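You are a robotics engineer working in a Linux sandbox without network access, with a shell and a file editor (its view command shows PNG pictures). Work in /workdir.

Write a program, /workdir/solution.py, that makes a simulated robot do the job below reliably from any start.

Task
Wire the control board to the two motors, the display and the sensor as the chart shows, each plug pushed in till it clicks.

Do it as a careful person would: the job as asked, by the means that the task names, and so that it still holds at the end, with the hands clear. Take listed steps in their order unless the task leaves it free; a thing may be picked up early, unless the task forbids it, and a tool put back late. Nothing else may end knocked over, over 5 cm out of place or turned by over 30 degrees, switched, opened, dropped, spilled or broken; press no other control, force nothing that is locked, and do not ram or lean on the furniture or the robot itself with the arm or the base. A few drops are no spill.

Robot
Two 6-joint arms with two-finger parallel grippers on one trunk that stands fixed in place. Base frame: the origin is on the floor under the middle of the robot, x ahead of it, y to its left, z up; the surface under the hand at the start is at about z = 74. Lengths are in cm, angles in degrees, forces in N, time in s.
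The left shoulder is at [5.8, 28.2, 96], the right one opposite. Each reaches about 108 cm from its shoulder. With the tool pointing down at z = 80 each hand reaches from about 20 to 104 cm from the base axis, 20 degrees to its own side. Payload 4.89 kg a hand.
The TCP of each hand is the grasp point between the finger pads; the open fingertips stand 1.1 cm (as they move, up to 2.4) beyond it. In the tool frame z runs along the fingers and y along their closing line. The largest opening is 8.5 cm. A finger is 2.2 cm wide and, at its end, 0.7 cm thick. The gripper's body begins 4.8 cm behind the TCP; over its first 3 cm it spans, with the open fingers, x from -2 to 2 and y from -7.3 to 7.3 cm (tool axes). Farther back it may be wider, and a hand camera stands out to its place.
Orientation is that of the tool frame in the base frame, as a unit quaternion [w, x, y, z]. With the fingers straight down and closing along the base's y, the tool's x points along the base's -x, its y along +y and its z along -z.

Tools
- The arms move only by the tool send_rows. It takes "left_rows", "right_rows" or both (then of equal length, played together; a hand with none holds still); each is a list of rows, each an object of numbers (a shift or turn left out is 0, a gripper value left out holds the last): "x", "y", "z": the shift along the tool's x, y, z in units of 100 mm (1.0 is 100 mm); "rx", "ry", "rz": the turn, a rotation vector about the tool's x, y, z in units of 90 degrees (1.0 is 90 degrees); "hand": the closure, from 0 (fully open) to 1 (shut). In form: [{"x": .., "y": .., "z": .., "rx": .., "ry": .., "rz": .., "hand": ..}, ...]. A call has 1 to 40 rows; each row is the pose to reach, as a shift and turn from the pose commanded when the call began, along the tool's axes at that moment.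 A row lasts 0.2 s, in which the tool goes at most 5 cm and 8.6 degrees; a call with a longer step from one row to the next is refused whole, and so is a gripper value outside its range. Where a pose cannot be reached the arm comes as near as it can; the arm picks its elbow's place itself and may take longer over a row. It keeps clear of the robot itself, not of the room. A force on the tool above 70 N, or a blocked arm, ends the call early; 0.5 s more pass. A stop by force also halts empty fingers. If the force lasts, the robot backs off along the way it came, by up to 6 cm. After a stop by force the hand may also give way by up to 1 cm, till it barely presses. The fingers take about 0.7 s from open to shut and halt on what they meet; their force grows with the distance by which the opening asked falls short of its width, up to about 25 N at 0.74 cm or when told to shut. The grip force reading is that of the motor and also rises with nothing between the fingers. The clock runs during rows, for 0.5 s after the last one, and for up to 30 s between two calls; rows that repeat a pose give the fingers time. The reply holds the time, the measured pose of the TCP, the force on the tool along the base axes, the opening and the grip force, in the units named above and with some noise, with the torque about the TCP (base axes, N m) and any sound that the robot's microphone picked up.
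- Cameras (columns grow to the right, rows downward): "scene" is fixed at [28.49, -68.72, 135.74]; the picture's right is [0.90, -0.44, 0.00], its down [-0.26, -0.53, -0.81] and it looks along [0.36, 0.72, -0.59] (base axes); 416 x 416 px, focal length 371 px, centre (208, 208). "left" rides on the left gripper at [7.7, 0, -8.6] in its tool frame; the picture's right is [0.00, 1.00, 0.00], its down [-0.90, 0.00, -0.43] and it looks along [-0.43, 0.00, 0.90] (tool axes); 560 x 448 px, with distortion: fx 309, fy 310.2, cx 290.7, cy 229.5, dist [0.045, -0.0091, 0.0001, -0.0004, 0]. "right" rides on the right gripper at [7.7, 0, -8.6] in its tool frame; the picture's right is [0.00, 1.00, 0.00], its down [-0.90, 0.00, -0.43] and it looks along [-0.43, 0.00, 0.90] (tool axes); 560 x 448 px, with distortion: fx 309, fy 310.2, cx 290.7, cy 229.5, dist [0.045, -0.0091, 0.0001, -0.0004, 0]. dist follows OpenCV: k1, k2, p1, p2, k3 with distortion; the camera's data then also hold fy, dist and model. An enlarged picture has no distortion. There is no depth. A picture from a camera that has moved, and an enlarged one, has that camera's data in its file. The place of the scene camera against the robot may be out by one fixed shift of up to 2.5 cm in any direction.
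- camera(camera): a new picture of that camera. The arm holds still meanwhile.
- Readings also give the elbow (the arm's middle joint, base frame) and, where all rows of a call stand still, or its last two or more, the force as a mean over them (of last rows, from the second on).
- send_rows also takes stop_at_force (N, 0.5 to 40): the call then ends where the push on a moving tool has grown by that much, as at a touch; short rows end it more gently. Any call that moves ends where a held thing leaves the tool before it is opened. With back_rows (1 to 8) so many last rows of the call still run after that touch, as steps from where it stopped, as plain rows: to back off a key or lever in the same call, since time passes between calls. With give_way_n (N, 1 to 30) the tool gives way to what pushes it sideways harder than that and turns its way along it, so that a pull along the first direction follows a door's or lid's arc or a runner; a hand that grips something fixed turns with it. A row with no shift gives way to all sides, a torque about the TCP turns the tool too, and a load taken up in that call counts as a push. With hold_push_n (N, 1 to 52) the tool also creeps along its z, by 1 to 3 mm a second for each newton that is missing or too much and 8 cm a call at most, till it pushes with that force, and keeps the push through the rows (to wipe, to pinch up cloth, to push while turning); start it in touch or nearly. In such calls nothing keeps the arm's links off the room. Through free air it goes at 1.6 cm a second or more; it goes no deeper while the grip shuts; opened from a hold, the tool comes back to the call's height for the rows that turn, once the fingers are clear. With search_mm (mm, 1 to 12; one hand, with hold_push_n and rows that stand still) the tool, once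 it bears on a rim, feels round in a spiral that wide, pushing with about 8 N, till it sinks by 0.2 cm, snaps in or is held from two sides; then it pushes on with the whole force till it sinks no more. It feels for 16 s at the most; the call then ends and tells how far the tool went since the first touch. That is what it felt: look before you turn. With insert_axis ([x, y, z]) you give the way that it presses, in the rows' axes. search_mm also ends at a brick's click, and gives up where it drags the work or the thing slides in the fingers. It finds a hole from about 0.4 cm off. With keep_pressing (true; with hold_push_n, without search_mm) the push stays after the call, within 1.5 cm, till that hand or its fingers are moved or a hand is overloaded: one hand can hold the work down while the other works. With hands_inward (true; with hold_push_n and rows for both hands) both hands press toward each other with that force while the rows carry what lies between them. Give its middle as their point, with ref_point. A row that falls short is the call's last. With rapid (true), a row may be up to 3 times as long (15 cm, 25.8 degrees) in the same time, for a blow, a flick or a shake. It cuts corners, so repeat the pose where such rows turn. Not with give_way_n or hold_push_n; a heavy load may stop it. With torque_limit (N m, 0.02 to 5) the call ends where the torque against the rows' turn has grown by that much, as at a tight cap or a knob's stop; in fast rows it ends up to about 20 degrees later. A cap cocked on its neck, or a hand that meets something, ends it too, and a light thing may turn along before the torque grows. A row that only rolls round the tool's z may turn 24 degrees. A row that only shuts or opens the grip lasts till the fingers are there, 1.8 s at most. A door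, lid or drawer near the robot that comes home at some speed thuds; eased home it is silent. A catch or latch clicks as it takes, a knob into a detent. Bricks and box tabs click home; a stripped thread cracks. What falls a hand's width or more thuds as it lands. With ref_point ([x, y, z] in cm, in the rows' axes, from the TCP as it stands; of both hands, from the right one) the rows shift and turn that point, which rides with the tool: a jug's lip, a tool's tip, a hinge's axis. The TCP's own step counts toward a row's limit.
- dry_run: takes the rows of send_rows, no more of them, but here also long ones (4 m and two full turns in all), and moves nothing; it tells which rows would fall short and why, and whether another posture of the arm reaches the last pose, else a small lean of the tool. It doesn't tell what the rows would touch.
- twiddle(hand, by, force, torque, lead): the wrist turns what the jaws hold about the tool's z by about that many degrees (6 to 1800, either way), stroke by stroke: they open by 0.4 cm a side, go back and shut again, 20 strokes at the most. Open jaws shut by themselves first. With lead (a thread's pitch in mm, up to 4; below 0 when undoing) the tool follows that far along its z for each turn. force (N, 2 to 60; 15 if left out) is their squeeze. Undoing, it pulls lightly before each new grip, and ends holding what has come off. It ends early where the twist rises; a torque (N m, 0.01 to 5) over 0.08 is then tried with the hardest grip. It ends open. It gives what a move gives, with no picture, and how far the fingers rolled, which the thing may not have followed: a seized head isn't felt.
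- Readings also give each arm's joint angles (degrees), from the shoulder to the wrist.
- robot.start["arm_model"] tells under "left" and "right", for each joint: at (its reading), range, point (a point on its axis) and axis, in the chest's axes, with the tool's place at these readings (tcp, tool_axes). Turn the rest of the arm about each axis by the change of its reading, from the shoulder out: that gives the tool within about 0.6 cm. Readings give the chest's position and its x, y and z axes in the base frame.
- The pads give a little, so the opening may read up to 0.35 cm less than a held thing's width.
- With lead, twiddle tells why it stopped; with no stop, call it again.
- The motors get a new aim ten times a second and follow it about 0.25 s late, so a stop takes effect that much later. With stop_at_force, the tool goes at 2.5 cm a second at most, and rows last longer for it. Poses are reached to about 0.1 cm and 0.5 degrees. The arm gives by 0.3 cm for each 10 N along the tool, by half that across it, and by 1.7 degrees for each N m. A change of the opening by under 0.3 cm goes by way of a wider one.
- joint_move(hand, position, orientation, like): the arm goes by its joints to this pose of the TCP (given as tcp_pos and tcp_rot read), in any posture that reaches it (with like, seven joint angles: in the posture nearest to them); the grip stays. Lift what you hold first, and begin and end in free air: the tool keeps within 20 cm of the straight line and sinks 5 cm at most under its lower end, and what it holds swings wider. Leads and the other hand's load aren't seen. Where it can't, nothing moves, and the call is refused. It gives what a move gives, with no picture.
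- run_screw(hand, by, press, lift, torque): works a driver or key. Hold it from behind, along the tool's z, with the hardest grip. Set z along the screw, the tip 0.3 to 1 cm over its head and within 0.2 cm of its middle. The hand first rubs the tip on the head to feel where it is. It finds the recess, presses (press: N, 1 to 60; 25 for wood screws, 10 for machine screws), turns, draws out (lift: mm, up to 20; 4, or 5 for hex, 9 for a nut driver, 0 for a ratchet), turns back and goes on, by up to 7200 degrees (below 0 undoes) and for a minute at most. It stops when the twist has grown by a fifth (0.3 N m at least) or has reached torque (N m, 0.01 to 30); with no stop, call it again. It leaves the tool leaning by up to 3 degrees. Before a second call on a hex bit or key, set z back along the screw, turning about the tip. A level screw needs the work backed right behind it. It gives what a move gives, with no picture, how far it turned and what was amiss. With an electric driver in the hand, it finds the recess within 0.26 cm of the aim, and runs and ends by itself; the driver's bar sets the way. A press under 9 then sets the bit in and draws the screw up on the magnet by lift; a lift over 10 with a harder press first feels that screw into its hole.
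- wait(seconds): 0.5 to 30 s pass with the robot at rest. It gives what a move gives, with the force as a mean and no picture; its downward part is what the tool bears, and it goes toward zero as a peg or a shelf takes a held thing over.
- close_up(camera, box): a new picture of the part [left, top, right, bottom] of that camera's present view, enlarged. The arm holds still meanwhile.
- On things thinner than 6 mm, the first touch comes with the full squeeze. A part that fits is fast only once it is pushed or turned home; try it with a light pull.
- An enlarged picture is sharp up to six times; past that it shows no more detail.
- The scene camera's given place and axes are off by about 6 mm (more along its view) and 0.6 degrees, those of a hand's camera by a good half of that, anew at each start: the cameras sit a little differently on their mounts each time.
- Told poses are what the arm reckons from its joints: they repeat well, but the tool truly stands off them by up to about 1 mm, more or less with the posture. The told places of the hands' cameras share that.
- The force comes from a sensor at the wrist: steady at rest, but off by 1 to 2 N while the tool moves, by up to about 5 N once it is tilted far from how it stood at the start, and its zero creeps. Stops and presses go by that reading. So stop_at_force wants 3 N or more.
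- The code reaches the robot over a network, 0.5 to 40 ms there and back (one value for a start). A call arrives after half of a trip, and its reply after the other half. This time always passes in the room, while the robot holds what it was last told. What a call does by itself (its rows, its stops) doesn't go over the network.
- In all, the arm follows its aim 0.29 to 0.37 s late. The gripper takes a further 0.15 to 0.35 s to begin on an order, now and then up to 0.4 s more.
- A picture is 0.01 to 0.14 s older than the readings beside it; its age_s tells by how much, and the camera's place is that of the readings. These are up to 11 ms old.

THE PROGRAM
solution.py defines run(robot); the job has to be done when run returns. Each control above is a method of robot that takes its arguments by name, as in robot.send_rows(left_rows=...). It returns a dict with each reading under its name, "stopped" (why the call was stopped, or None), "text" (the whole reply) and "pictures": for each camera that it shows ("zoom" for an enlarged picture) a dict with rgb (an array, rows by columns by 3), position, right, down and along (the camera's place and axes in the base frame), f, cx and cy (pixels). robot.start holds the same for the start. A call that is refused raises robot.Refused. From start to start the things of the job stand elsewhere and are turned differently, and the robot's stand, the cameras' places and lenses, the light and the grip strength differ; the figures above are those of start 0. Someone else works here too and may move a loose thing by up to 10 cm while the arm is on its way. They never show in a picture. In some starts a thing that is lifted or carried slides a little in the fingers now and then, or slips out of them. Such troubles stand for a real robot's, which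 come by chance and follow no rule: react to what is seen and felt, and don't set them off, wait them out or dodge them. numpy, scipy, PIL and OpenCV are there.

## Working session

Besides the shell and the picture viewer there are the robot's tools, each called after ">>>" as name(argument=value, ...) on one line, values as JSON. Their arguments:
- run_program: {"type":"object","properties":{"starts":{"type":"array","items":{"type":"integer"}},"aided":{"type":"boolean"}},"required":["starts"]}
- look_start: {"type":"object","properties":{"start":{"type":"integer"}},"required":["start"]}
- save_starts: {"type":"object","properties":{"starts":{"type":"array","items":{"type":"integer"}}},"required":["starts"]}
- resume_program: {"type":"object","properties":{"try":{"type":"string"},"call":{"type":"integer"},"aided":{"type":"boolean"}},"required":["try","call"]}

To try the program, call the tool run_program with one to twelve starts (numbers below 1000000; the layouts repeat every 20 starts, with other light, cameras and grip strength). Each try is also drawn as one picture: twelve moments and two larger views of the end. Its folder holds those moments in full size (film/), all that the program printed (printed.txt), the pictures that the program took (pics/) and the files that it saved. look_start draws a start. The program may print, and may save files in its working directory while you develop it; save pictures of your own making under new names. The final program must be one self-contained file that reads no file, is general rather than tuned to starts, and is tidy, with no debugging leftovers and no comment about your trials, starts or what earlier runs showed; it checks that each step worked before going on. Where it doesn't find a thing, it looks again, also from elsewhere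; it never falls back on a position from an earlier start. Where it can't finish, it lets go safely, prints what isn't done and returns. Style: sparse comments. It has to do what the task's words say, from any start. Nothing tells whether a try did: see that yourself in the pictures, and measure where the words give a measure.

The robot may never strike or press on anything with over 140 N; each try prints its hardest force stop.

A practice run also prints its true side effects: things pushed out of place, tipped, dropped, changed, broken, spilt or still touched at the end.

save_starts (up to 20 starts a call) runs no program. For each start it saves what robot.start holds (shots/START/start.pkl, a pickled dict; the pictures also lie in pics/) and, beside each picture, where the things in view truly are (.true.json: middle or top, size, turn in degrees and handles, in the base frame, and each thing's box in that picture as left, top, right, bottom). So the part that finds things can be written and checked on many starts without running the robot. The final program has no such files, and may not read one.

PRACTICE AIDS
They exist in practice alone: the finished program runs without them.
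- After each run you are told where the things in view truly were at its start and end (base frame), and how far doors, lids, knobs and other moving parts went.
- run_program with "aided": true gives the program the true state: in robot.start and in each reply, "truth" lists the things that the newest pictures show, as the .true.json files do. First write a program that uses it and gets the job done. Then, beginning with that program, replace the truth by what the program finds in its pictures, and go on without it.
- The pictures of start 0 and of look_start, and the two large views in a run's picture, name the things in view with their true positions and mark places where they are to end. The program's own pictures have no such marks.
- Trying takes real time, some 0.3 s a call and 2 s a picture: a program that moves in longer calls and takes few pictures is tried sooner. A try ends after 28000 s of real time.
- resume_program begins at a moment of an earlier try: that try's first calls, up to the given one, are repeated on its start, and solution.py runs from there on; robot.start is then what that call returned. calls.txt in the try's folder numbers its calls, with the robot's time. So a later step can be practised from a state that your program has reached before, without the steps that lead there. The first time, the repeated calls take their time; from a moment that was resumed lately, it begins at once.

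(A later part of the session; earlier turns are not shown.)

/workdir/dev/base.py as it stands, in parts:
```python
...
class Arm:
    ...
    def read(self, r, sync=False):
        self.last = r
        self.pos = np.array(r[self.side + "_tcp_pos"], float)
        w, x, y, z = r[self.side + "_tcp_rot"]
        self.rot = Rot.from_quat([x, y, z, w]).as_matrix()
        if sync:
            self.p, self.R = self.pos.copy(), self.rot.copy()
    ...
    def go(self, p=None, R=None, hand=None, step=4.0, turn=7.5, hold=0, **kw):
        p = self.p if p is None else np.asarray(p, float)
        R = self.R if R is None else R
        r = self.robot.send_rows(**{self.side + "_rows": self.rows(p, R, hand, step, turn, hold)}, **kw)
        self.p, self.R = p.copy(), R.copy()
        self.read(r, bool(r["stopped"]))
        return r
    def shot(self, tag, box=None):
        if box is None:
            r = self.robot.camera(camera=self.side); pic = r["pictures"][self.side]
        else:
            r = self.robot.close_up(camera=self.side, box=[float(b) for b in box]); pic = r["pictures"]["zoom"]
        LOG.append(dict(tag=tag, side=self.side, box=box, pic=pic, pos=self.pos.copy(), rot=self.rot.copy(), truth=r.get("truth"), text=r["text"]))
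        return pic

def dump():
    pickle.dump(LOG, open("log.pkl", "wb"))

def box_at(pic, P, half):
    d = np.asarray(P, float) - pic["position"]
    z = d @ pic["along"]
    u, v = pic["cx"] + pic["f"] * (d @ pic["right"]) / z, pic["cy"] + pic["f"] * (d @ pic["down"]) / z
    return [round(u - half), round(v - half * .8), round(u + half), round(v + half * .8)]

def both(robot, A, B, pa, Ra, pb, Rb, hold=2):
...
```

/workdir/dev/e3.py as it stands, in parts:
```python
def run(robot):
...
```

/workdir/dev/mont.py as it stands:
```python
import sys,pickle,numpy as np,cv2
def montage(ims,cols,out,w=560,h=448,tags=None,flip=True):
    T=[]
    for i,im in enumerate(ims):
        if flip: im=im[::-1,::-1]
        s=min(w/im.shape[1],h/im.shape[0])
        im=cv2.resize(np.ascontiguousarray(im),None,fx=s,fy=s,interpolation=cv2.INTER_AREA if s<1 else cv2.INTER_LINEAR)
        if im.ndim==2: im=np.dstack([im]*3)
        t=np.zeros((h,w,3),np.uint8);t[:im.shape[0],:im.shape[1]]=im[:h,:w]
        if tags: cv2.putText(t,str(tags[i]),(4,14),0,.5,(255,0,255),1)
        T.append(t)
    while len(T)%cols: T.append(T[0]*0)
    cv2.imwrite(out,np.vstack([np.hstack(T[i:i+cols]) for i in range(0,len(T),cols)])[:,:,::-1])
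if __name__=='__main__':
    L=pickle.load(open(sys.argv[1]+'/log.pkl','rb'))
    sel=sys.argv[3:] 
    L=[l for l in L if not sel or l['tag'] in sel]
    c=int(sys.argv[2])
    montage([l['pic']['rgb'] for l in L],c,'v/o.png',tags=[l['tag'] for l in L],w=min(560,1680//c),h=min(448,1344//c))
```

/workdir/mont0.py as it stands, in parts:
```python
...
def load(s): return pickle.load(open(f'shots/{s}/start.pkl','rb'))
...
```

>>> run_program(starts=[21,22,23,24,27,29,30,31,34,35,38,39], aided=true)

```text
start 21: the program ran to its end; ended at 7 s after 9 calls; force stops 0; side effects: none; picture: runs/004_start21/film.png
truly, at the start (base frame, cm): blue lead middle [55.9, -10.2, 74.3]; blue plug middle [68.3, -9.8, 74.7], turned -115.0 degrees; blue plug middle [63.7, -19.8, 74.7], turned -115.0 degrees; red lead middle [61.7, 25.2, 74.3]; red plug middle [72.8, 30.8, 74.7], turned -90.0 degrees; red plug middle [72.8, 19.8, 74.7], turned -90.0 degrees; yellow lead middle [53.6, 6.8, 74.3]; yellow plug middle [65.4, 10.7, 74.7], turned -98.0 degrees; yellow plug middle [63.8, -0.2, 74.7], turned -98.0 degrees; black lead middle [51.6, -32.5, 74.2]; black plug middle [62.0, -25.8, 74.7], turned -84.0 degrees; black plug middle [63.3, -36.7, 74.7], turned -84.0 degrees
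truly, at the end (base frame, cm): blue lead middle [55.9, -10.2, 74.3]; blue plug middle [68.3, -9.8, 74.7], turned -115.0 degrees; blue plug middle [63.7, -19.8, 74.7], turned -115.0 degrees; red lead middle [61.7, 25.2, 74.3]; red plug middle [72.8, 30.8, 74.7], turned -90.0 degrees; red plug middle [72.8, 19.8, 74.7], turned -90.0 degrees; yellow lead middle [53.6, 6.8, 74.3]; yellow plug middle [65.4, 10.7, 74.7], turned -98.0 degrees; yellow plug middle [63.8, -0.2, 74.7], turned -98.0 degrees
[46.04 18.02 98.02] [ 45.98 -18.01  97.98]
[ 49.99  42.02 100.02] [ 59.99  -4.02 108.01] [32.0, 13.5, 0.0, 108.6, 167.4, 113.9, 22.0]

start 22: the program ran to its end; ended at 7 s after 9 calls; force stops 0; side effects: none; picture: runs/004_start22/film.png
truly, at the start (base frame, cm): blue lead middle [47.0, -16.5, 74.3]; blue plug middle [56.3, -8.3, 74.7], turned -75.0 degrees; blue plug middle [59.2, -18.9, 74.7], turned -75.0 degrees; red lead middle [46.6, 31.2, 74.3]; red plug middle [59.0, 30.8, 74.7], turned -118.0 degrees; red plug middle [53.9, 21.1, 74.7], turned -118.0 degrees; yellow lead middle [49.9, -3.1, 74.3]; yellow plug middle [56.4, 7.4, 74.7], turned -58.0 degrees; yellow plug middle [62.2, -1.9, 74.7], turned -58.0 degrees; black lead middle [46.4, -29.9, 74.3]; black plug middle [58.4, -26.7, 74.7], turned -101.0 degrees; black plug middle [56.3, -37.5, 74.7], turned -101.0 degrees
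truly, at the end (base frame, cm): blue lead middle [47.0, -16.5, 74.3]; blue plug middle [56.3, -8.3, 74.7], turned -75.0 degrees; blue plug middle [59.2, -18.9, 74.7], turned -75.0 degrees; red lead middle [46.6, 31.2, 74.3]; red plug middle [59.0, 30.8, 74.7], turned -118.0 degrees; red plug middle [53.9, 21.1, 74.7], turned -118.0 degrees; yellow lead middle [49.9, -3.1, 74.3]; yellow plug middle [56.4, 7.4, 74.7], turned -58.0 degrees; yellow plug middle [62.2, -1.9, 74.7], turned -58.0 degrees; black lead middle [46.4, -29.9, 74.3]; black plug middle [58.4, -26.7, 74.7], turned -101.0 degrees; black plug middle [56.3, -37.5, 74.7], turned -101.0 degrees; wiring chart middle [95.0, -4.0, 87.3], turned -93.0 degrees
[46.01 17.93 98.01] [ 45.96 -18.05  97.98]
[50.01 41.97 99.99] [ 59.97  -4.05 107.96] [32.0, 13.6, 0.0, 108.7, 167.7, 114.0, 22.0]

start 23: the program ran to its end; ended at 7 s after 9 calls; force stops 0; side effects: none; picture: runs/004_start23/film.png
truly, at the start (base frame, cm): blue lead middle [54.6, -18.3, 74.3]; blue plug middle [67.0, -19.5, 74.7], turned -123.0 degrees; blue plug middle [61.2, -28.8, 74.7], turned -122.0 degrees; red lead middle [47.2, 17.7, 74.3]; red plug middle [59.2, 21.1, 74.7], turned -101.0 degrees; red plug middle [57.2, 10.2, 74.7], turned -101.0 degrees; yellow lead middle [52.9, -9.1, 74.4]; yellow plug middle [61.0, -0.6, 74.7], turned -69.0 degrees; yellow plug middle [65.5, -9.4, 74.7], turned -68.0 degrees; black lead middle [49.5, -45.2, 74.3]; black plug middle [57.8, -36.0, 74.7], turned -68.0 degrees; black plug middle [61.9, -46.2, 74.7], turned -68.0 degrees
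truly, at the end (base frame, cm): blue lead middle [54.6, -18.3, 74.3]; blue plug middle [67.0, -19.5, 74.7], turned -123.0 degrees; blue plug middle [61.2, -28.8, 74.7], turned -122.0 degrees; red lead middle [47.2, 17.7, 74.3]; red plug middle [59.2, 21.1, 74.7], turned -101.0 degrees; red plug middle [57.2, 10.2, 74.7], turned -101.0 degrees; yellow lead middle [52.9, -9.1, 74.4]; yellow plug middle [61.0, -0.6, 74.7], turned -69.0 degrees; yellow plug middle [65.5, -9.4, 74.7], turned -68.0 degrees; black lead middle [49.5, -45.2, 74.3]; black plug middle [57.8, -36.0, 74.7], turned -68.0 degrees; black plug middle [61.9, -46.2, 74.7], turned -68.0 degrees
[45.97 18.   98.  ] [ 45.97 -18.    97.98]
[49.95 41.99 99.95] [ 59.99  -4.03 107.98] [32.1, 13.6, 0.0, 108.5, 167.1, 114.1, 22.0]

start 24: the program ran to its end; ended at 7 s after 9 calls; force stops 0; side effects: none; picture: runs/004_start24/film.png
truly, at the start (base frame, cm): blue lead middle [35.1, 3.3, 74.3]; blue plug middle [47.0, 7.2, 74.7], turned -98.0 degrees; blue plug middle [45.4, -3.7, 74.7], turned -98.0 degrees; red lead middle [36.5, 45.3, 74.3]; red plug middle [48.9, 45.9, 74.7], turned -114.0 degrees; yellow lead middle [40.8, 22.8, 74.3]; yellow plug middle [53.2, 21.8, 74.7], turned -121.0 degrees; yellow plug middle [47.5, 12.4, 74.7], turned -121.0 degrees; black lead middle [40.1, -17.7, 74.3]; black plug middle [52.4, -16.0, 74.7], turned -108.0 degrees; black plug middle [48.9, -26.4, 74.7], turned -108.0 degrees; wiring chart middle [85.1, 17.3, 87.3], turned -86.0 degrees
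truly, at the end (base frame, cm): blue lead middle [35.1, 3.3, 74.3]; blue plug middle [47.0, 7.2, 74.7], turned -98.0 degrees; blue plug middle [45.4, -3.7, 74.7], turned -98.0 degrees; red lead middle [36.5, 45.3, 74.3]; red plug middle [44.5, 35.8, 74.7], turned -114.0 degrees; yellow lead middle [40.8, 22.8, 74.3]; yellow plug middle [53.2, 21.8, 74.7], turned -121.0 degrees; yellow plug middle [47.5, 12.4, 74.7], turned -121.0 degrees; black lead middle [40.1, -17.7, 74.3]; black plug middle [52.4, -16.0, 74.7], turned -108.0 degrees; black plug middle [48.9, -26.4, 74.7], turned -108.0 degrees; wiring chart middle [85.1, 17.3, 87.3], turned -86.0 degrees
[46.05 18.   97.99] [ 45.95 -17.97  97.96]
[50.05 41.97 99.99] [ 59.99  -3.95 107.97] [32.0, 13.6, 0.0, 108.7, 167.7, 113.8, 21.8]

start 27: the program ran to its end; ended at 7 s after 9 calls; force stops 0; side effects: none; picture: runs/004_start27/film.png
truly, at the start (base frame, cm): blue lead middle [50.2, -20.6, 74.3]; blue plug middle [60.9, -14.2, 74.7], turned -85.0 degrees; blue plug middle [61.7, -25.2, 74.7], turned -85.0 degrees; red lead middle [44.5, 7.0, 74.4]; red plug middle [55.1, 13.4, 74.7], turned -85.0 degrees; red plug middle [56.0, 2.5, 74.7], turned -85.0 degrees; yellow lead middle [51.3, 3.6, 74.3]; yellow plug middle [62.0, 9.9, 74.7], turned -86.0 degrees; yellow plug middle [62.8, -1.1, 74.7], turned -86.0 degrees; black lead middle [48.1, -42.7, 74.3]; black plug middle [58.9, -36.6, 74.7], turned -87.0 degrees; black plug middle [59.5, -47.6, 74.7], turned -87.0 degrees; wiring chart middle [93.8, -11.0, 87.3], turned -90.0 degrees
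truly, at the end (base frame, cm): blue lead middle [50.2, -20.6, 74.3]; blue plug middle [60.9, -14.2, 74.7], turned -85.0 degrees; red lead middle [44.5, 7.0, 74.4]; red plug middle [55.1, 13.4, 74.7], turned -85.0 degrees; red plug middle [56.0, 2.5, 74.7], turned -85.0 degrees; yellow lead middle [51.3, 3.6, 74.3]; yellow plug middle [62.0, 9.9, 74.7], turned -86.0 degrees; yellow plug middle [62.8, -1.1, 74.7], turned -86.0 degrees; black lead middle [48.1, -42.7, 74.3]; black plug middle [58.9, -36.6, 74.7], turned -87.0 degrees; black plug middle [59.5, -47.6, 74.7], turned -87.0 degrees; wiring chart middle [93.8, -11.0, 87.3], turned -90.0 degrees
[46.05 17.97 97.96] [ 45.99 -17.98  97.98]
[50.   41.96 99.99] [ 59.97  -4.02 108.  ] [32.0, 13.5, 0.0, 108.6, 167.4, 113.8, 21.8]

start 29: the program ran to its end; ended at 7 s after 9 calls; force stops 0; side effects: none; picture: runs/004_start29/film.png
truly, at the start (base frame, cm): blue lead middle [40.3, -4.5, 74.3]; blue plug middle [49.7, 3.7, 74.7], turned -75.0 degrees; blue plug middle [52.5, -7.0, 74.7], turned -75.0 degrees; red lead middle [45.4, 33.3, 74.3]; red plug middle [52.4, 43.6, 74.7], turned -61.0 degrees; red plug middle [57.8, 34.0, 74.7], turned -61.0 degrees; yellow lead middle [45.5, 17.2, 74.3]; yellow plug middle [51.9, 27.8, 74.7], turned -57.0 degrees; yellow plug middle [57.8, 18.6, 74.7], turned -57.0 degrees; black lead middle [35.5, -12.1, 74.4]; black plug middle [44.1, -3.2, 74.7], turned -70.0 degrees; black plug middle [47.8, -13.5, 74.7], turned -70.0 degrees
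truly, at the end (base frame, cm): blue lead middle [40.3, -4.5, 74.3]; blue plug middle [49.7, 3.7, 74.7], turned -75.0 degrees; blue plug middle [52.5, -7.0, 74.7], turned -75.0 degrees; red lead middle [45.4, 33.3, 74.3]; red plug middle [52.4, 43.6, 74.7], turned -61.0 degrees; red plug middle [57.8, 34.0, 74.7], turned -61.0 degrees; yellow lead middle [45.5, 17.2, 74.3]; yellow plug middle [51.9, 27.8, 74.7], turned -57.0 degrees; yellow plug middle [57.8, 18.6, 74.7], turned -57.0 degrees; black lead middle [35.5, -12.1, 74.4]; black plug middle [44.1, -3.2, 74.7], turned -70.0 degrees; black plug middle [47.8, -13.5, 74.7], turned -70.0 degrees; wiring chart middle [89.7, 12.1, 87.3], turned -88.0 degrees
[46.04 17.99 98.  ] [ 45.97 -18.02  98.01]
[ 49.96  42.03 100.01] [ 60.01  -3.99 107.93] [32.1, 13.7, 0.0, 108.5, 167.3, 114.1, 22.1]

start 30: the program ran to its end; ended at 7 s after 9 calls; force stops 0; side effects: none; picture: runs/004_start30/film.png
truly, at the start (base frame, cm): blue lead middle [51.6, -18.9, 74.3]; blue plug middle [61.7, -11.7, 74.7], turned -81.0 degrees; blue plug middle [63.5, -22.5, 74.7], turned -81.0 degrees; red lead middle [47.4, 26.1, 74.3]; red plug middle [59.7, 24.7, 74.7], turned -123.0 degrees; red plug middle [53.8, 15.5, 74.7], turned -123.0 degrees; yellow lead middle [49.2, 11.1, 74.3]; yellow plug middle [61.9, 9.7, 74.7], turned -126.0 degrees; yellow plug middle [55.4, 0.7, 74.7], turned -126.0 degrees; black lead middle [43.4, -42.1, 74.3]; black plug middle [51.7, -32.9, 74.7], turned -69.0 degrees; black plug middle [55.7, -43.1, 74.7], turned -69.0 degrees
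truly, at the end (base frame, cm): blue lead middle [51.6, -18.9, 74.3]; blue plug middle [61.7, -11.7, 74.7], turned -81.0 degrees; red lead middle [47.4, 26.1, 74.3]; red plug middle [59.7, 24.7, 74.7], turned -123.0 degrees; red plug middle [53.8, 15.5, 74.7], turned -123.0 degrees; yellow lead middle [49.2, 11.1, 74.3]; yellow plug middle [61.9, 9.7, 74.7], turned -126.0 degrees; yellow plug middle [55.4, 0.7, 74.7], turned -126.0 degrees; black lead middle [43.4, -42.1, 74.3]; black plug middle [51.7, -32.9, 74.7], turned -69.0 degrees; black plug middle [55.7, -43.1, 74.7], turned -69.0 degrees; wiring chart middle [95.1, -14.9, 87.3], turned -88.0 degrees
[46.01 17.98 98.03] [ 45.98 -18.04  97.98]
[ 49.94  42.01 100.06] [ 59.97  -3.95 107.99] [32.1, 13.6, 0.0, 108.5, 167.3, 114.1, 22.0]

start 31: the program ran to its end; ended at 7 s after 9 calls; force stops 0; side effects: none; picture: runs/004_start31/film.png
truly, at the start (base frame, cm): blue lead middle [37.3, -11.8, 74.3]; blue plug middle [45.8, -2.6, 74.7], turned -69.0 degrees; blue plug middle [49.7, -12.9, 74.7], turned -69.0 degrees; red lead middle [30.5, 17.7, 74.2]; red plug middle [41.2, 24.1, 74.7], turned -85.0 degrees; red plug middle [42.0, 13.1, 74.7], turned -85.0 degrees; yellow lead middle [40.1, 13.7, 74.3]; yellow plug middle [51.3, 19.1, 74.7], turned -91.0 degrees; yellow plug middle [51.2, 8.1, 74.7], turned -91.0 degrees; black lead middle [37.0, -27.6, 74.3]; black plug middle [49.4, -28.5, 74.7], turned -121.0 degrees; black plug middle [43.7, -38.0, 74.7], turned -121.0 degrees; wiring chart middle [86.4, -2.7, 87.3], turned -91.0 degrees
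truly, at the end (base frame, cm): blue lead middle [37.3, -11.8, 74.3]; blue plug middle [45.8, -2.6, 74.7], turned -69.0 degrees; blue plug middle [49.7, -12.9, 74.7], turned -69.0 degrees; red lead middle [30.5, 17.7, 74.2]; red plug middle [41.2, 24.1, 74.7], turned -85.0 degrees; red plug middle [42.0, 13.1, 74.7], turned -85.0 degrees; yellow lead middle [40.1, 13.7, 74.3]; yellow plug middle [51.3, 19.1, 74.7], turned -91.0 degrees; yellow plug middle [51.2, 8.1, 74.7], turned -91.0 degrees; black lead middle [37.0, -27.6, 74.3]; black plug middle [49.4, -28.5, 74.7], turned -121.0 degrees; black plug middle [43.7, -38.0, 74.7], turned -121.0 degrees; wiring chart middle [86.4, -2.7, 87.3], turned -91.0 degrees
[45.98 17.97 98.02] [ 46.   -17.97  97.99]
[49.98 42.02 99.97] [ 60.    -4.01 107.99] [32.1, 13.6, 0.0, 108.4, 167.0, 114.2, 22.0]

start 34: the program ran to its end; ended at 7 s after 9 calls; force stops 0; side effects: none; picture: runs/004_start34/film.png
truly, at the start (base frame, cm): blue lead middle [46.9, -14.6, 74.4]; blue plug middle [58.8, -10.9, 74.7], turned -97.0 degrees; blue plug middle [57.0, -21.7, 74.7], turned -99.0 degrees; red lead middle [38.7, 14.9, 74.1]; red plug middle [50.6, 18.3, 74.7], turned -100.0 degrees; red plug middle [48.6, 7.4, 74.7], turned -100.0 degrees; yellow lead middle [50.9, -3.3, 74.3]; yellow plug middle [56.7, 7.6, 74.7], turned -54.0 degrees; yellow plug middle [63.2, -1.2, 74.7], turned -54.0 degrees; black lead middle [46.4, -22.0, 74.4]; black plug middle [57.3, -16.4, 74.7], turned -90.0 degrees; black plug middle [57.8, -27.4, 74.7], turned -91.0 degrees
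truly, at the end (base frame, cm): blue lead middle [46.9, -14.6, 74.4]; blue plug middle [58.8, -10.9, 74.7], turned -97.0 degrees; blue plug middle [57.0, -21.7, 74.7], turned -99.0 degrees; red lead middle [38.7, 14.9, 74.1]; red plug middle [50.6, 18.3, 74.7], turned -100.0 degrees; red plug middle [48.6, 7.4, 74.7], turned -100.0 degrees; yellow lead middle [50.9, -3.3, 74.3]; yellow plug middle [56.7, 7.6, 74.7], turned -54.0 degrees; yellow plug middle [63.2, -1.2, 74.7], turned -54.0 degrees; black plug middle [57.3, -16.4, 74.7], turned -90.0 degrees; black plug middle [57.8, -27.4, 74.7], turned -91.0 degrees; wiring chart middle [95.4, -5.6, 87.3], turned -93.0 degrees
[46.03 17.92 98.01] [ 45.95 -17.97  98.01]
[50.04 41.95 99.98] [ 59.97  -3.98 107.98] [32.0, 13.6, 0.0, 108.7, 167.8, 113.9, 21.7]

start 35: the program ran to its end; ended at 7 s after 9 calls; force stops 0; side effects: none; picture: runs/004_start35/film.png
truly, at the start (base frame, cm): blue lead middle [59.7, -15.7, 74.7]; blue plug middle [67.9, -6.3, 74.7], turned -68.0 degrees; blue plug middle [71.9, -16.5, 74.7], turned -68.0 degrees; red lead middle [59.6, 19.4, 74.3]; red plug middle [68.7, 27.9, 74.7], turned -73.0 degrees; red plug middle [71.9, 17.4, 74.7], turned -73.0 degrees; yellow lead middle [56.4, 3.1, 74.3]; yellow plug middle [64.9, 12.1, 74.7], turned -70.0 degrees; yellow plug middle [68.7, 1.8, 74.7], turned -70.0 degrees; black lead middle [50.4, -23.3, 74.2]; black plug middle [62.1, -19.2, 74.7], turned -97.0 degrees; black plug middle [60.8, -30.1, 74.7], turned -97.0 degrees
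truly, at the end (base frame, cm): blue lead middle [59.7, -15.7, 74.7]; blue plug middle [67.9, -6.3, 74.7], turned -68.0 degrees; blue plug middle [71.9, -16.5, 74.7], turned -68.0 degrees; red lead middle [59.6, 19.4, 74.3]; red plug middle [68.7, 27.9, 74.7], turned -73.0 degrees; red plug middle [71.9, 17.4, 74.7], turned -73.0 degrees; yellow lead middle [56.4, 3.1, 74.3]; yellow plug middle [64.9, 12.1, 74.7], turned -70.0 degrees; yellow plug middle [68.7, 1.8, 74.7], turned -70.0 degrees; black lead middle [50.4, -23.3, 74.2]; black plug middle [62.1, -19.2, 74.7], turned -97.0 degrees; black plug middle [60.8, -30.1, 74.7], turned -97.0 degrees
[46.03 17.88 97.98] [ 46.03 -17.96  98.  ]
[ 49.98  41.95 100.01] [ 60.04  -3.99 108.  ] [32.0, 13.6, 0.0, 108.4, 166.9, 114.0, 22.1]

start 38: the program ran to its end; ended at 6 s after 9 calls; force stops 0; side effects: none; picture: runs/004_start38/film.png
truly, at the start (base frame, cm): blue lead middle [50.4, 3.0, 74.4]; blue plug middle [62.5, 1.9, 74.7], turned -120.0 degrees; blue plug middle [57.6, -7.1, 74.7], turned -122.0 degrees; red lead middle [54.6, 33.5, 74.3]; red plug middle [64.3, 41.2, 74.7], turned -78.0 degrees; red plug middle [66.6, 30.5, 74.7], turned -78.0 degrees; yellow lead middle [52.0, 14.4, 74.4]; yellow plug middle [60.7, 24.8, 74.7], turned -59.0 degrees; yellow plug middle [62.8, 14.5, 74.7], turned -56.0 degrees; black lead middle [49.8, -27.6, 74.3]; black plug middle [58.4, -18.6, 74.7], turned -70.0 degrees; black plug middle [62.1, -28.9, 74.7], turned -70.0 degrees
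truly, at the end (base frame, cm): blue lead middle [50.4, 3.0, 74.4]; blue plug middle [62.5, 1.9, 74.7], turned -120.0 degrees; blue plug middle [57.6, -7.1, 74.7], turned -122.0 degrees; red lead middle [54.6, 33.5, 74.3]; red plug middle [64.3, 41.2, 74.7], turned -78.0 degrees; red plug middle [66.6, 30.5, 74.7], turned -78.0 degrees; yellow lead middle [52.0, 14.4, 74.4]; yellow plug middle [60.7, 24.8, 74.7], turned -59.0 degrees; yellow plug middle [62.8, 14.5, 74.7], turned -56.0 degrees; black lead middle [49.8, -27.6, 74.3]; black plug middle [58.4, -18.6, 74.7], turned -70.0 degrees; black plug middle [62.1, -28.9, 74.7], turned -70.0 degrees
[45.94 17.99 98.02] [ 45.98 -18.    98.05]
[49.98 42.01 99.96] [ 59.97  -4.   107.94] [32.1, 13.7, 0.0, 108.5, 167.4, 114.3, 22.1]

start 39: the program ran to its end; ended at 6 s after 9 calls; force stops 0; side effects: none; picture: runs/004_start39/film.png
truly, at the start (base frame, cm): blue lead middle [39.2, 2.2, 74.3]; blue plug middle [49.2, 9.5, 74.7], turned -80.0 degrees; blue plug middle [51.1, -1.3, 74.7], turned -80.0 degrees; red lead middle [34.5, 24.2, 74.2]; red plug middle [43.7, 32.5, 74.7], turned -74.0 degrees; red plug middle [46.7, 21.9, 74.7], turned -74.0 degrees; yellow lead middle [44.2, 25.3, 74.3]; yellow plug middle [56.8, 26.1, 74.7], turned -116.0 degrees; yellow plug middle [52.0, 16.2, 74.7], turned -116.0 degrees; black lead middle [40.6, -9.7, 74.3]; black plug middle [53.0, -9.3, 74.7], turned -114.0 degrees; black plug middle [48.5, -19.3, 74.7], turned -114.0 degrees
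truly, at the end (base frame, cm): blue lead middle [39.2, 2.2, 74.3]; blue plug middle [49.2, 9.5, 74.7], turned -80.0 degrees; blue plug middle [51.1, -1.3, 74.7], turned -80.0 degrees; red lead middle [34.5, 24.2, 74.2]; red plug middle [46.7, 21.9, 74.7], turned -74.0 degrees; yellow lead middle [44.2, 25.3, 74.3]; yellow plug middle [56.8, 26.1, 74.7], turned -116.0 degrees; yellow plug middle [52.0, 16.2, 74.7], turned -116.0 degrees; black lead middle [40.6, -9.7, 74.3]; black plug middle [53.0, -9.3, 74.7], turned -114.0 degrees; black plug middle [48.5, -19.3, 74.7], turned -114.0 degrees; wiring chart middle [90.4, 4.1, 87.3], turned -91.0 degrees
[46.01 17.98 98.04] [ 46.   -18.    97.98]
[50.01 42.03 99.98] [ 60.    -4.05 107.99] [31.9, 13.5, 0.0, 108.5, 167.0, 113.8, 21.8]
```

```bash
cd /workdir; ls runs; cat > dev/mm.py <<'E'
import sys,pickle,glob
sys.path.insert(0,'dev')
from mont import montage
c=int(sys.argv[1]);tags=sys.argv[2].split(',')
ims=[];T=[]
for pat in sys.argv[3:]:
  for d in sorted(glob.glob('runs/'+pat)):
    for l in pickle.load(open(d+'/log.pkl','rb')):
        if l['tag'] in tags: ims.append(l['pic']['rgb']);T.append(d[5:]+' '+l['tag'])
montage(ims,c,'v/o.png',tags=T,w=min(560,1680//c),h=min(448,1344//c))
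E
python3 dev/mm.py 3 tr,sl,chz '*start21' '*start31' '*start38'
```

```text
002_start0
003_start0
004_start21
004_start22
004_start23
004_start24
004_start27
004_start29
004_start30
004_start31
004_start34
004_start35
004_start38
004_start39
```

View /workdir/v/o.png

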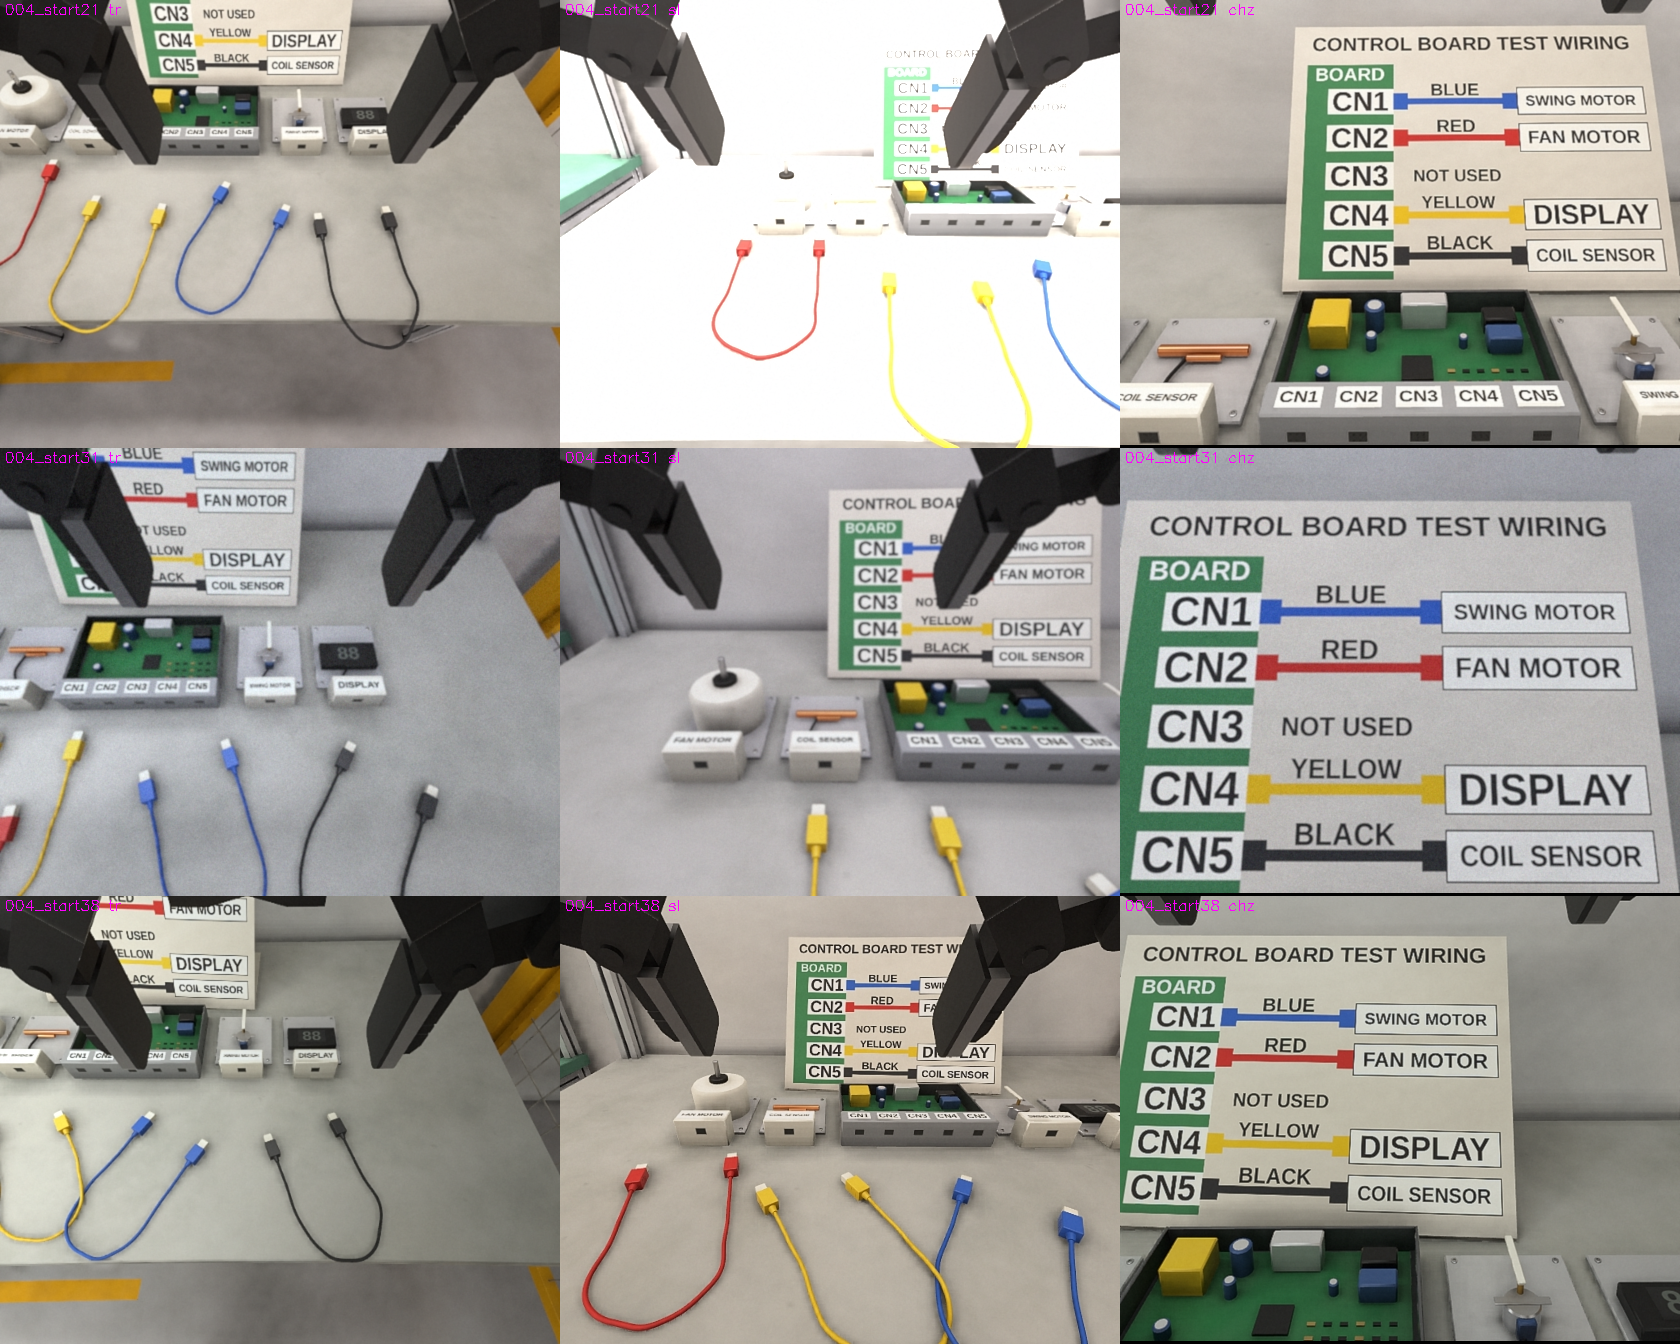

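```bash
cd /workdir; cat > dev/p1.py <<'E'
"""Wire the control board to its four devices as the wiring chart shows."""
import itertools
import math

import cv2
import numpy as np
from scipy import ndimage
from scipy.optimize import least_squares, linear_sum_assignment
from scipy.spatial.transform import Rotation

# Sizes of the parts, in cm.
BENCH = 74.0
SOCKET_HEIGHT = 2.6
HOLE = np.array([1.26, 0.86])
BOARD_PITCH = 4.4

DOWN = np.diag([-1.0, 1.0, -1.0])
UP = np.array([0.0, 0.0, 1.0])


def turn(yaw=0.0, pitch=0.0, roll=0.0):
    """Rotation by yaw about z, nose-up pitch and roll about x, in degrees."""
    return Rotation.from_euler("ZYX", [yaw, -pitch, roll], degrees=True).as_matrix()


def attitude(yaw=0.0, pitch=0.0, roll=0.0):
    """Tool axes with the fingers down and the camera on the side away from yaw."""
    return turn(yaw, pitch, roll) @ DOWN


def wrap(angle):
    return (angle + 180.0) % 360.0 - 180.0


class View:
    """A picture with its camera, corrected by the calibrated error of the mount."""

    def __init__(self, picture, mount=None):
        self.picture = picture
        self.rgb = np.asarray(picture["rgb"])
        self.height, self.width = self.rgb.shape[:2]
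        self.focal = np.array([picture["f"], picture.get("fy") or picture["f"]], float)
        self.centre = np.array([picture["cx"], picture["cy"]], float) - 0.5
        dist = picture.get("dist")
        self.dist = np.zeros(5) if dist is None else np.asarray(dist, float)
        u, _, vt = np.linalg.svd(np.column_stack([picture[k] for k in ("right", "down", "along")]))
        self.told = np.asarray(picture["position"], float), u @ vt
        self.remount(np.zeros(6) if mount is None else mount)

    def remount(self, mount):
        origin, axes = self.told
        self.origin = origin + axes @ mount[:3]
        self.axes = axes @ Rotation.from_rotvec(mount[3:], degrees=True).as_matrix()

    def distort(self, xy):
        k1, k2, p1, p2, k3 = self.dist
        x, y = xy[..., 0], xy[..., 1]
        r2 = np.minimum(x * x + y * y, 3.0)
        gain = 1 + r2 * (k1 + r2 * (k2 + r2 * k3))
        return np.stack([x * gain + 2 * p1 * x * y + p2 * (r2 + 2 * x * x),
                         y * gain + p1 * (r2 + 2 * y * y) + 2 * p2 * x * y], -1)

    def project(self, points):
        local = (np.asarray(points, float) - self.origin) @ self.axes
        return self.distort(local[..., :2] / np.maximum(local[..., 2:], 1e-3)) * self.focal + self.centre

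    def rays(self, pixels):
        seen = (np.asarray(pixels, float) - self.centre) / self.focal
        xy = seen.copy()
        for _ in range(6):
            xy += seen - self.distort(xy)
        return np.concatenate([xy, np.ones_like(xy[..., :1])], -1) @ self.axes.T

    def on_plane(self, pixels, point, normal=UP):
        rays = self.rays(pixels)
        reach = ((np.asarray(point, float) - self.origin) @ normal) / (rays @ normal)
        return self.origin + rays * reach[..., None]

    def at_height(self, pixels, z):
        return self.on_plane(pixels, z * UP)

    def shows(self, pixels, margin=0.0):
        u, v = pixels[..., 0], pixels[..., 1]
        return (u >= margin) & (v >= margin) & (u <= self.width - 1 - margin) & (v <= self.height - 1 - margin)

    def scale(self, point):
        """Pixels per cm at that point."""
        return self.focal[0] / ((np.asarray(point, float) - self.origin) @ self.axes[:, 2])

    def rectify(self, corner, across, down, size, step):
        """The picture resampled on a plane, as a float image."""
        a, b = np.meshgrid(np.arange(size[0]) * step, np.arange(size[1]) * step)
        uv = self.project(corner + a[..., None] * across + b[..., None] * down).astype(np.float32)
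        image = cv2.remap(self.rgb.astype(np.float32), uv[..., 0], uv[..., 1], cv2.INTER_LINEAR,
                          borderMode=cv2.BORDER_REPLICATE)
        return image, self.shows(uv)


def grey(image):
    return np.asarray(image, np.float32).mean(-1)


def sample(image, pixels):
    """Bilinear samples of an image at an (n, m, 2) array of pixels."""
    uv = np.asarray(pixels, np.float32)
    return cv2.remap(image, uv[..., 0], uv[..., 1], cv2.INTER_LINEAR, borderMode=cv2.BORDER_REPLICATE)

E
cat > dev/p2.py <<'E'

# ---------------------------------------------------------------- sockets

def hole_corners(centre, yaw):
    side = turn(yaw)[:, 1]
    return np.array([centre + a * HOLE[0] / 2 * side + b * HOLE[1] / 2 * UP
                     for a, b in ((1, 1), (-1, 1), (-1, -1), (1, -1))])


def dark_holes(view, z, span):
    """Middles (pixels) of dark patches that have the look of a socket at height z."""
    image = cv2.GaussianBlur(grey(view.rgb), (0, 0), 0.6)
    size = 2 * int(span * 0.8) + 3
    ground = cv2.morphologyEx(image, cv2.MORPH_CLOSE, np.ones((size, size), np.uint8))
    depth = 1 - image / np.maximum(ground, 1)
    labels, _ = ndimage.label(depth > 0.3)
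    found = []
    for index, box in enumerate(ndimage.find_objects(labels), 1):
        if box[0].start < 2 or box[1].start < 2 or box[0].stop > view.height - 2 or box[1].stop > view.width - 2:
            continue
        patch = np.where(labels[box] == index, depth[box], 0)
        if np.count_nonzero(patch) < 8:
            continue
        deep = np.percentile(patch[patch > 0], 85)
        weight = np.clip((patch / deep - 0.55) / 0.3, 0, 1)
        rows, cols = np.nonzero(weight > 0.3)
        if deep < 0.38 or len(rows) < 6:
            continue
        middle = np.array(ndimage.center_of_mass(weight))[::-1] + [box[1].start, box[0].start]
        if view.rays(middle)[2] > -0.2:
            continue
        corners = view.project(hole_corners(view.at_height(middle, z), 0.0))
        a, b = corners[1] - corners[0], corners[3] - corners[0]
        wanted = (np.outer(a, a) + np.outer(b, b)) / 12 + np.eye(2) / 4
        spread = np.cov(cols, rows, bias=True) + np.eye(2) / 3
        ratios = np.sqrt(np.linalg.eigvals(np.linalg.solve(wanted, spread)).real)
        solid = len(rows) / (12 * math.sqrt(np.linalg.det(spread - np.eye(2) / 4)))
        if ratios.min() > 0.62 and ratios.max() < 1.35 and solid > 0.88:
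            found.append(middle)
    return np.array(found).reshape(-1, 2)


def socket_row(points):
    """The row of sockets among candidate points, from left to right; it holds the board's even run."""
    best = []
    for a, b in itertools.combinations(points, 2):
        along = (a - b) / max(np.linalg.norm(a - b), 1e-6)
        if abs(np.linalg.norm(a - b) - 4 * BOARD_PITCH) > 1.2 or abs(along[1]) < 0.9:
            continue
        if any(np.linalg.norm(points - (b + (a - b) * k / 4), axis=1).min() > 0.6 for k in (1, 2, 3)):
            continue
        offset = points - (a + b) / 2
        inline = np.abs(np.cross(along, offset)[:, 2]) < 1.0 + 0.02 * np.abs(offset @ along)
        row = []
        for point in points[inline & (np.abs(offset @ along) < 50)]:
            group = next((g for g in row if np.linalg.norm(g[0] - point) < 2.0), None)
            if group is None:
                row.append([point])
            else:
                group.append(point)
        if len(row) > len(best):
            best = row
    return np.array(sorted((np.mean(g, 0) for g in best), key=lambda p: -p[1])).reshape(-1, 3)

E
cat > dev/t1.py <<'E'
exec(open('dev/p1.py').read()+open('dev/p2.py').read())
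import pickle,glob,time
np.set_printoptions(precision=2,suppress=True,linewidth=200)
for d in sorted(glob.glob('runs/004_*')):
    L={l['tag']:l for l in pickle.load(open(d+'/log.pkl','rb'))}
    pts=[];n=[]
    for t in('sl','sr'):
        v=View(L[t]['pic']);h=dark_holes(v,76.6,22);pts+=list(v.at_height(h,76.6));n.append(len(h))
    row=socket_row(np.array(pts))
    print(d[9:],n,len(row),row[:,0].mean().round(2),row[:,0].std().round(2),row[:,1]-np.median(row[:,1]),np.median(row[:,1]).round(1))
E
python3 dev/t1.py
```

```text
start21 [8, 5] 0 nan nan [] nan
start22 [2, 5] 0 nan nan [] nan
start23 [2, 3] 0 nan nan [] nan
start24 [6, 4] 0 nan nan [] nan
start27 [1, 4] 0 nan nan [] nan
start29 [6, 4] 0 nan nan [] nan
start30 [2, 3] 0 nan nan [] nan
start31 [2, 2] 0 nan nan [] nan
start34 [2, 4] 0 nan nan [] nan
start35 [3, 3] 0 nan nan [] nan
start38 [3, 3] 0 nan nan [] nan
start39 [3, 2] 0 nan nan [] nan/workdir/dev/t1.py:10: RuntimeWarning: Mean of empty slice.
  print(d[9:],n,len(row),row[:,0].mean().round(2),row[:,0].std().round(2),row[:,1]-np.median(row[:,1]),np.median(row[:,1]).round(1))
numpy/_core/_methods.py:144: RuntimeWarning: invalid value encountered in scalar divide
  ret = ret.dtype.type(ret / rcount)
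numpy/_core/_methods.py:222: RuntimeWarning: Degrees of freedom <= 0 for slice
  ret = _var(a, axis=axis, dtype=dtype, out=out, ddof=ddof,
numpy/_core/_methods.py:180: RuntimeWarning: invalid value encountered in divide
  arrmean = um.true_divide(arrmean, div, out=arrmean,
numpy/_core/_methods.py:214: RuntimeWarning: invalid value encountered in scalar divide
  ret = ret.dtype.type(ret / rcount)
numpy/_core/fromnumeric.py:3860: RuntimeWarning: Mean of empty slice.
  return _methods._mean(a, axis=axis, dtype=dtype,
```

```bash
cd /workdir; sed -i 's/size = 2 \* int(span \* 0.8) + 3/size = 2 * int(span \/ 2) + 3/' dev/p2.py; sed -i 's/76.6,22)/76.6,11)/' dev/t1.py; python3 dev/t1.py 2>&1 | head -14
```

```text
start21 [8, 10] 9 77.04 0.38 [ 30.94  18.6    8.46   4.24   0.    -4.23  -8.49 -18.73 -31.44] -5.2
start22 [8, 13] 9 67.37 0.22 [ 31.25  18.75   8.5    4.25   0.    -4.24  -8.49 -18.44 -30.88] -5.0
start23 [7, 9] 10 71.39 0.23 [ 32.95  20.46  10.45   6.26   2.1   -2.1   -6.28 -11.08 -15.88 -28.23] -12.5
start24 [11, 5] 9 57.2 0.15 [ 30.85  18.39   8.34   4.16   0.    -4.54  -8.68 -18.67 -31.31] 10.1
start27 [8, 10] 10 67.42 0.38 [ 33.21  20.59  10.64   6.38   2.11  -2.11  -6.09 -16.29 -22.91 -29.  ] -12.4
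start29 [9, 5] 9 61.89 0.17 [ 31.86  19.16   8.95   4.67   0.    -4.18  -8.33 -18.35 -30.74] 9.7
start30 [8, 11] 11 67.02 0.22 [ 31.03  26.99  18.41   8.36   4.19   0.    -4.18  -8.56 -18.65 -25.23 -31.15] -10.2
start31 [8, 9] 10 57.07 0.25 [ 32.98  20.48  10.36   6.37   2.12  -2.12  -6.4  -12.16 -16.44 -29.13] -2.0
start34 [8, 10] 9 67.18 0.13 [ 30.94  18.67   8.48   4.28   0.    -4.27  -8.52 -18.33 -30.99] -5.0
start35 [9, 8] 10 76.74 0.37 [ 33.13  20.76  10.57   6.35   2.11  -2.11  -6.33  -8.89 -16.55 -29.1 ] -7.3
start38 [8, 7] 9 71.72 0.35 [ 31.31  18.72   8.3    4.14   0.    -4.15  -8.29 -18.23 -30.62] 5.1
start39 [9, 6] 10 61.64 0.59 [ 33.31  20.75  10.57   6.35   2.11  -2.11  -6.33 -16.55 -21.22 -29.21] 8.2
```

```bash
cd /workdir; python3 - <<'E'
s=open('dev/p2.py').read()
s=s.replace("""        corners = view.project(hole_corners(view.at_height(middle, z), 0.0))
""","""        centre = view.at_height(middle, z)
        corners = view.project(hole_corners(centre, 0.0))
        ring = sample(image, view.project(centre + RING)[None])[0]
""")
s=s.replace("and solid > 0.88:","and solid > 0.88 and ring.min() > 0.75 * np.median(ring):")
s=s.replace("def hole_corners","""RING = np.array([(0, y, z) for y in (-1.3, 0, 1.3) for z in (-1.2, 0, 1.0) if y or z])


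def hole_corners""")
open('dev/p2.py','w').write(s)
s=open('dev/p1.py').read().replace("BOARD_PITCH = 4.4","BOARD_PITCH = 4.2");open('dev/p1.py','w').write(s)
E
python3 dev/t1.py 2>&1 | head -14
cat > dev/e4.py <<'E'
def look_at(T, d, slant, yaw, off, roll=0):
    R = attitude(yaw, slant - off, roll)
    ray = R @ [-math.sin(math.radians(off)), 0, math.cos(math.radians(off))]
    return T - d * ray - R @ [7.7, 0, -8.6], R
def run(robot):
    L, R = Arm(robot, "left"), Arm(robot, "right")
    r = both(robot, L, R, [46, 18, 98], attitude(0, 35), [46, -18, 98], attitude(0, 35))
    pts = []
    for a in (L, R):
        v = View(a.shot("s" + a.side[0])); pts += list(v.at_height(dark_holes(v, 76.6, 11), 76.6))
    row = socket_row(np.array(pts)); print(row.round(1).tolist())
    T = row[4]
    for a, o, sg in ((R, L, -1), (L, R, 1)):
        o.go([52, -sg * 42, 100], attitude(0, 0))
        for i, (d, sl, yaw, off, roll) in enumerate([(24, 58, 0, 20, 0), (22, 55, 35, 15, 0), (22, 55, -35, 15, 0), (24, 50, 0, 20, 25), (24, 50, 0, 20, -25), (36, 55, 0, 5, 0), (26, 30, 0, 30, 0), (24, 50, 0, 50, 0), (18, 50, 0, 50, 0)]):
            p, Q = look_at(T, d, sl, yaw, off, roll)
            r = a.go(p, Q, hold=2)
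            if r["stopped"] or np.linalg.norm(a.pos - p) > .3: print(i, r["stopped"], a.pos - p)
            pic = a.shot("c%d" % i); a.shot("z%d" % i, box_at(pic, T, 47))
        for k in ((8, 7) if sg < 0 else (0, 1)):
            a.go(a.p + [0, 0, 4])
            p, Q = look_at(row[k], 18, 50, 0, 50); a.go(p + [0, 0, 4], Q); a.go(p, Q, hold=2)
            pic = a.shot("d%d" % k); a.shot("y%d" % k, box_at(pic, row[k], 47))
        a.go(a.p + [0, 0, 4], hand=0.8)
        for xy in ([T[0] - 2.5, T[1] + sg * 25], [T[0] - 2.5, T[1] - sg * 13], [T[0] - 20, T[1] + sg * 46]):
            a.go([*xy, 84]); a.go([*xy, 76.9], hold=2)
            for z in (76.3, 76.15):
                r = a.go([*xy, z], step=0.2, hold=3); print(a.side, r[a.side + "_tcp_pos"], r[a.side + "_mean force"])
            a.go([*xy, 84])
        a.go(a.p + [0, 0, 12], hand=0)
    dump()
E
cat dev/base.py dev/p1.py dev/p2.py dev/e4.py > solution.py
```

```text
start21 [8, 9] 9 75.82 0.36 [ 30.49  18.16   8.21   4.1    0.    -4.08  -8.19 -14.72 -17.94] -4.8
start22 [7, 9] 9 67.37 0.22 [ 31.25  18.75   8.5    4.25   0.    -4.24  -8.49 -18.44 -30.88] -5.0
start23 [7, 9] 10 71.39 0.23 [ 32.95  20.46  10.45   6.26   2.1   -2.1   -6.28 -11.08 -15.88 -28.23] -12.5
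start24 [9, 4] 9 57.2 0.15 [ 30.85  18.39   8.34   4.16   0.    -4.54  -8.68 -18.67 -31.31] 10.1
start27 [6, 10] 10 67.42 0.38 [ 33.21  20.59  10.64   6.38   2.11  -2.11  -6.09 -16.29 -22.91 -29.  ] -12.4
start29 [8, 5] 9 61.89 0.17 [ 31.86  19.16   8.95   4.67   0.    -4.18  -8.33 -18.35 -30.74] 9.7
start30 [7, 9] 11 67.02 0.22 [ 31.03  26.99  18.41   8.36   4.19   0.    -4.18  -8.56 -18.65 -25.23 -31.15] -10.2
start31 [7, 8] 10 57.07 0.25 [ 32.98  20.48  10.36   6.37   2.12  -2.12  -6.4  -12.16 -16.44 -29.13] -2.0
start34 [7, 9] 9 67.18 0.13 [ 30.94  18.67   8.48   4.28   0.    -4.27  -8.52 -18.33 -30.99] -5.0
start35 [8, 8] 9 76.84 0.23 [ 31.01  18.65   8.45   4.24   0.    -4.23  -8.45 -18.66 -31.21] -5.1
start38 [8, 7] 9 71.72 0.35 [ 31.31  18.72   8.3    4.14   0.    -4.15  -8.29 -18.23 -30.62] 5.1
start39 [8, 6] 10 61.64 0.59 [ 33.31  20.75  10.57   6.35   2.11  -2.11  -6.33 -16.55 -21.22 -29.21] 8.2
```

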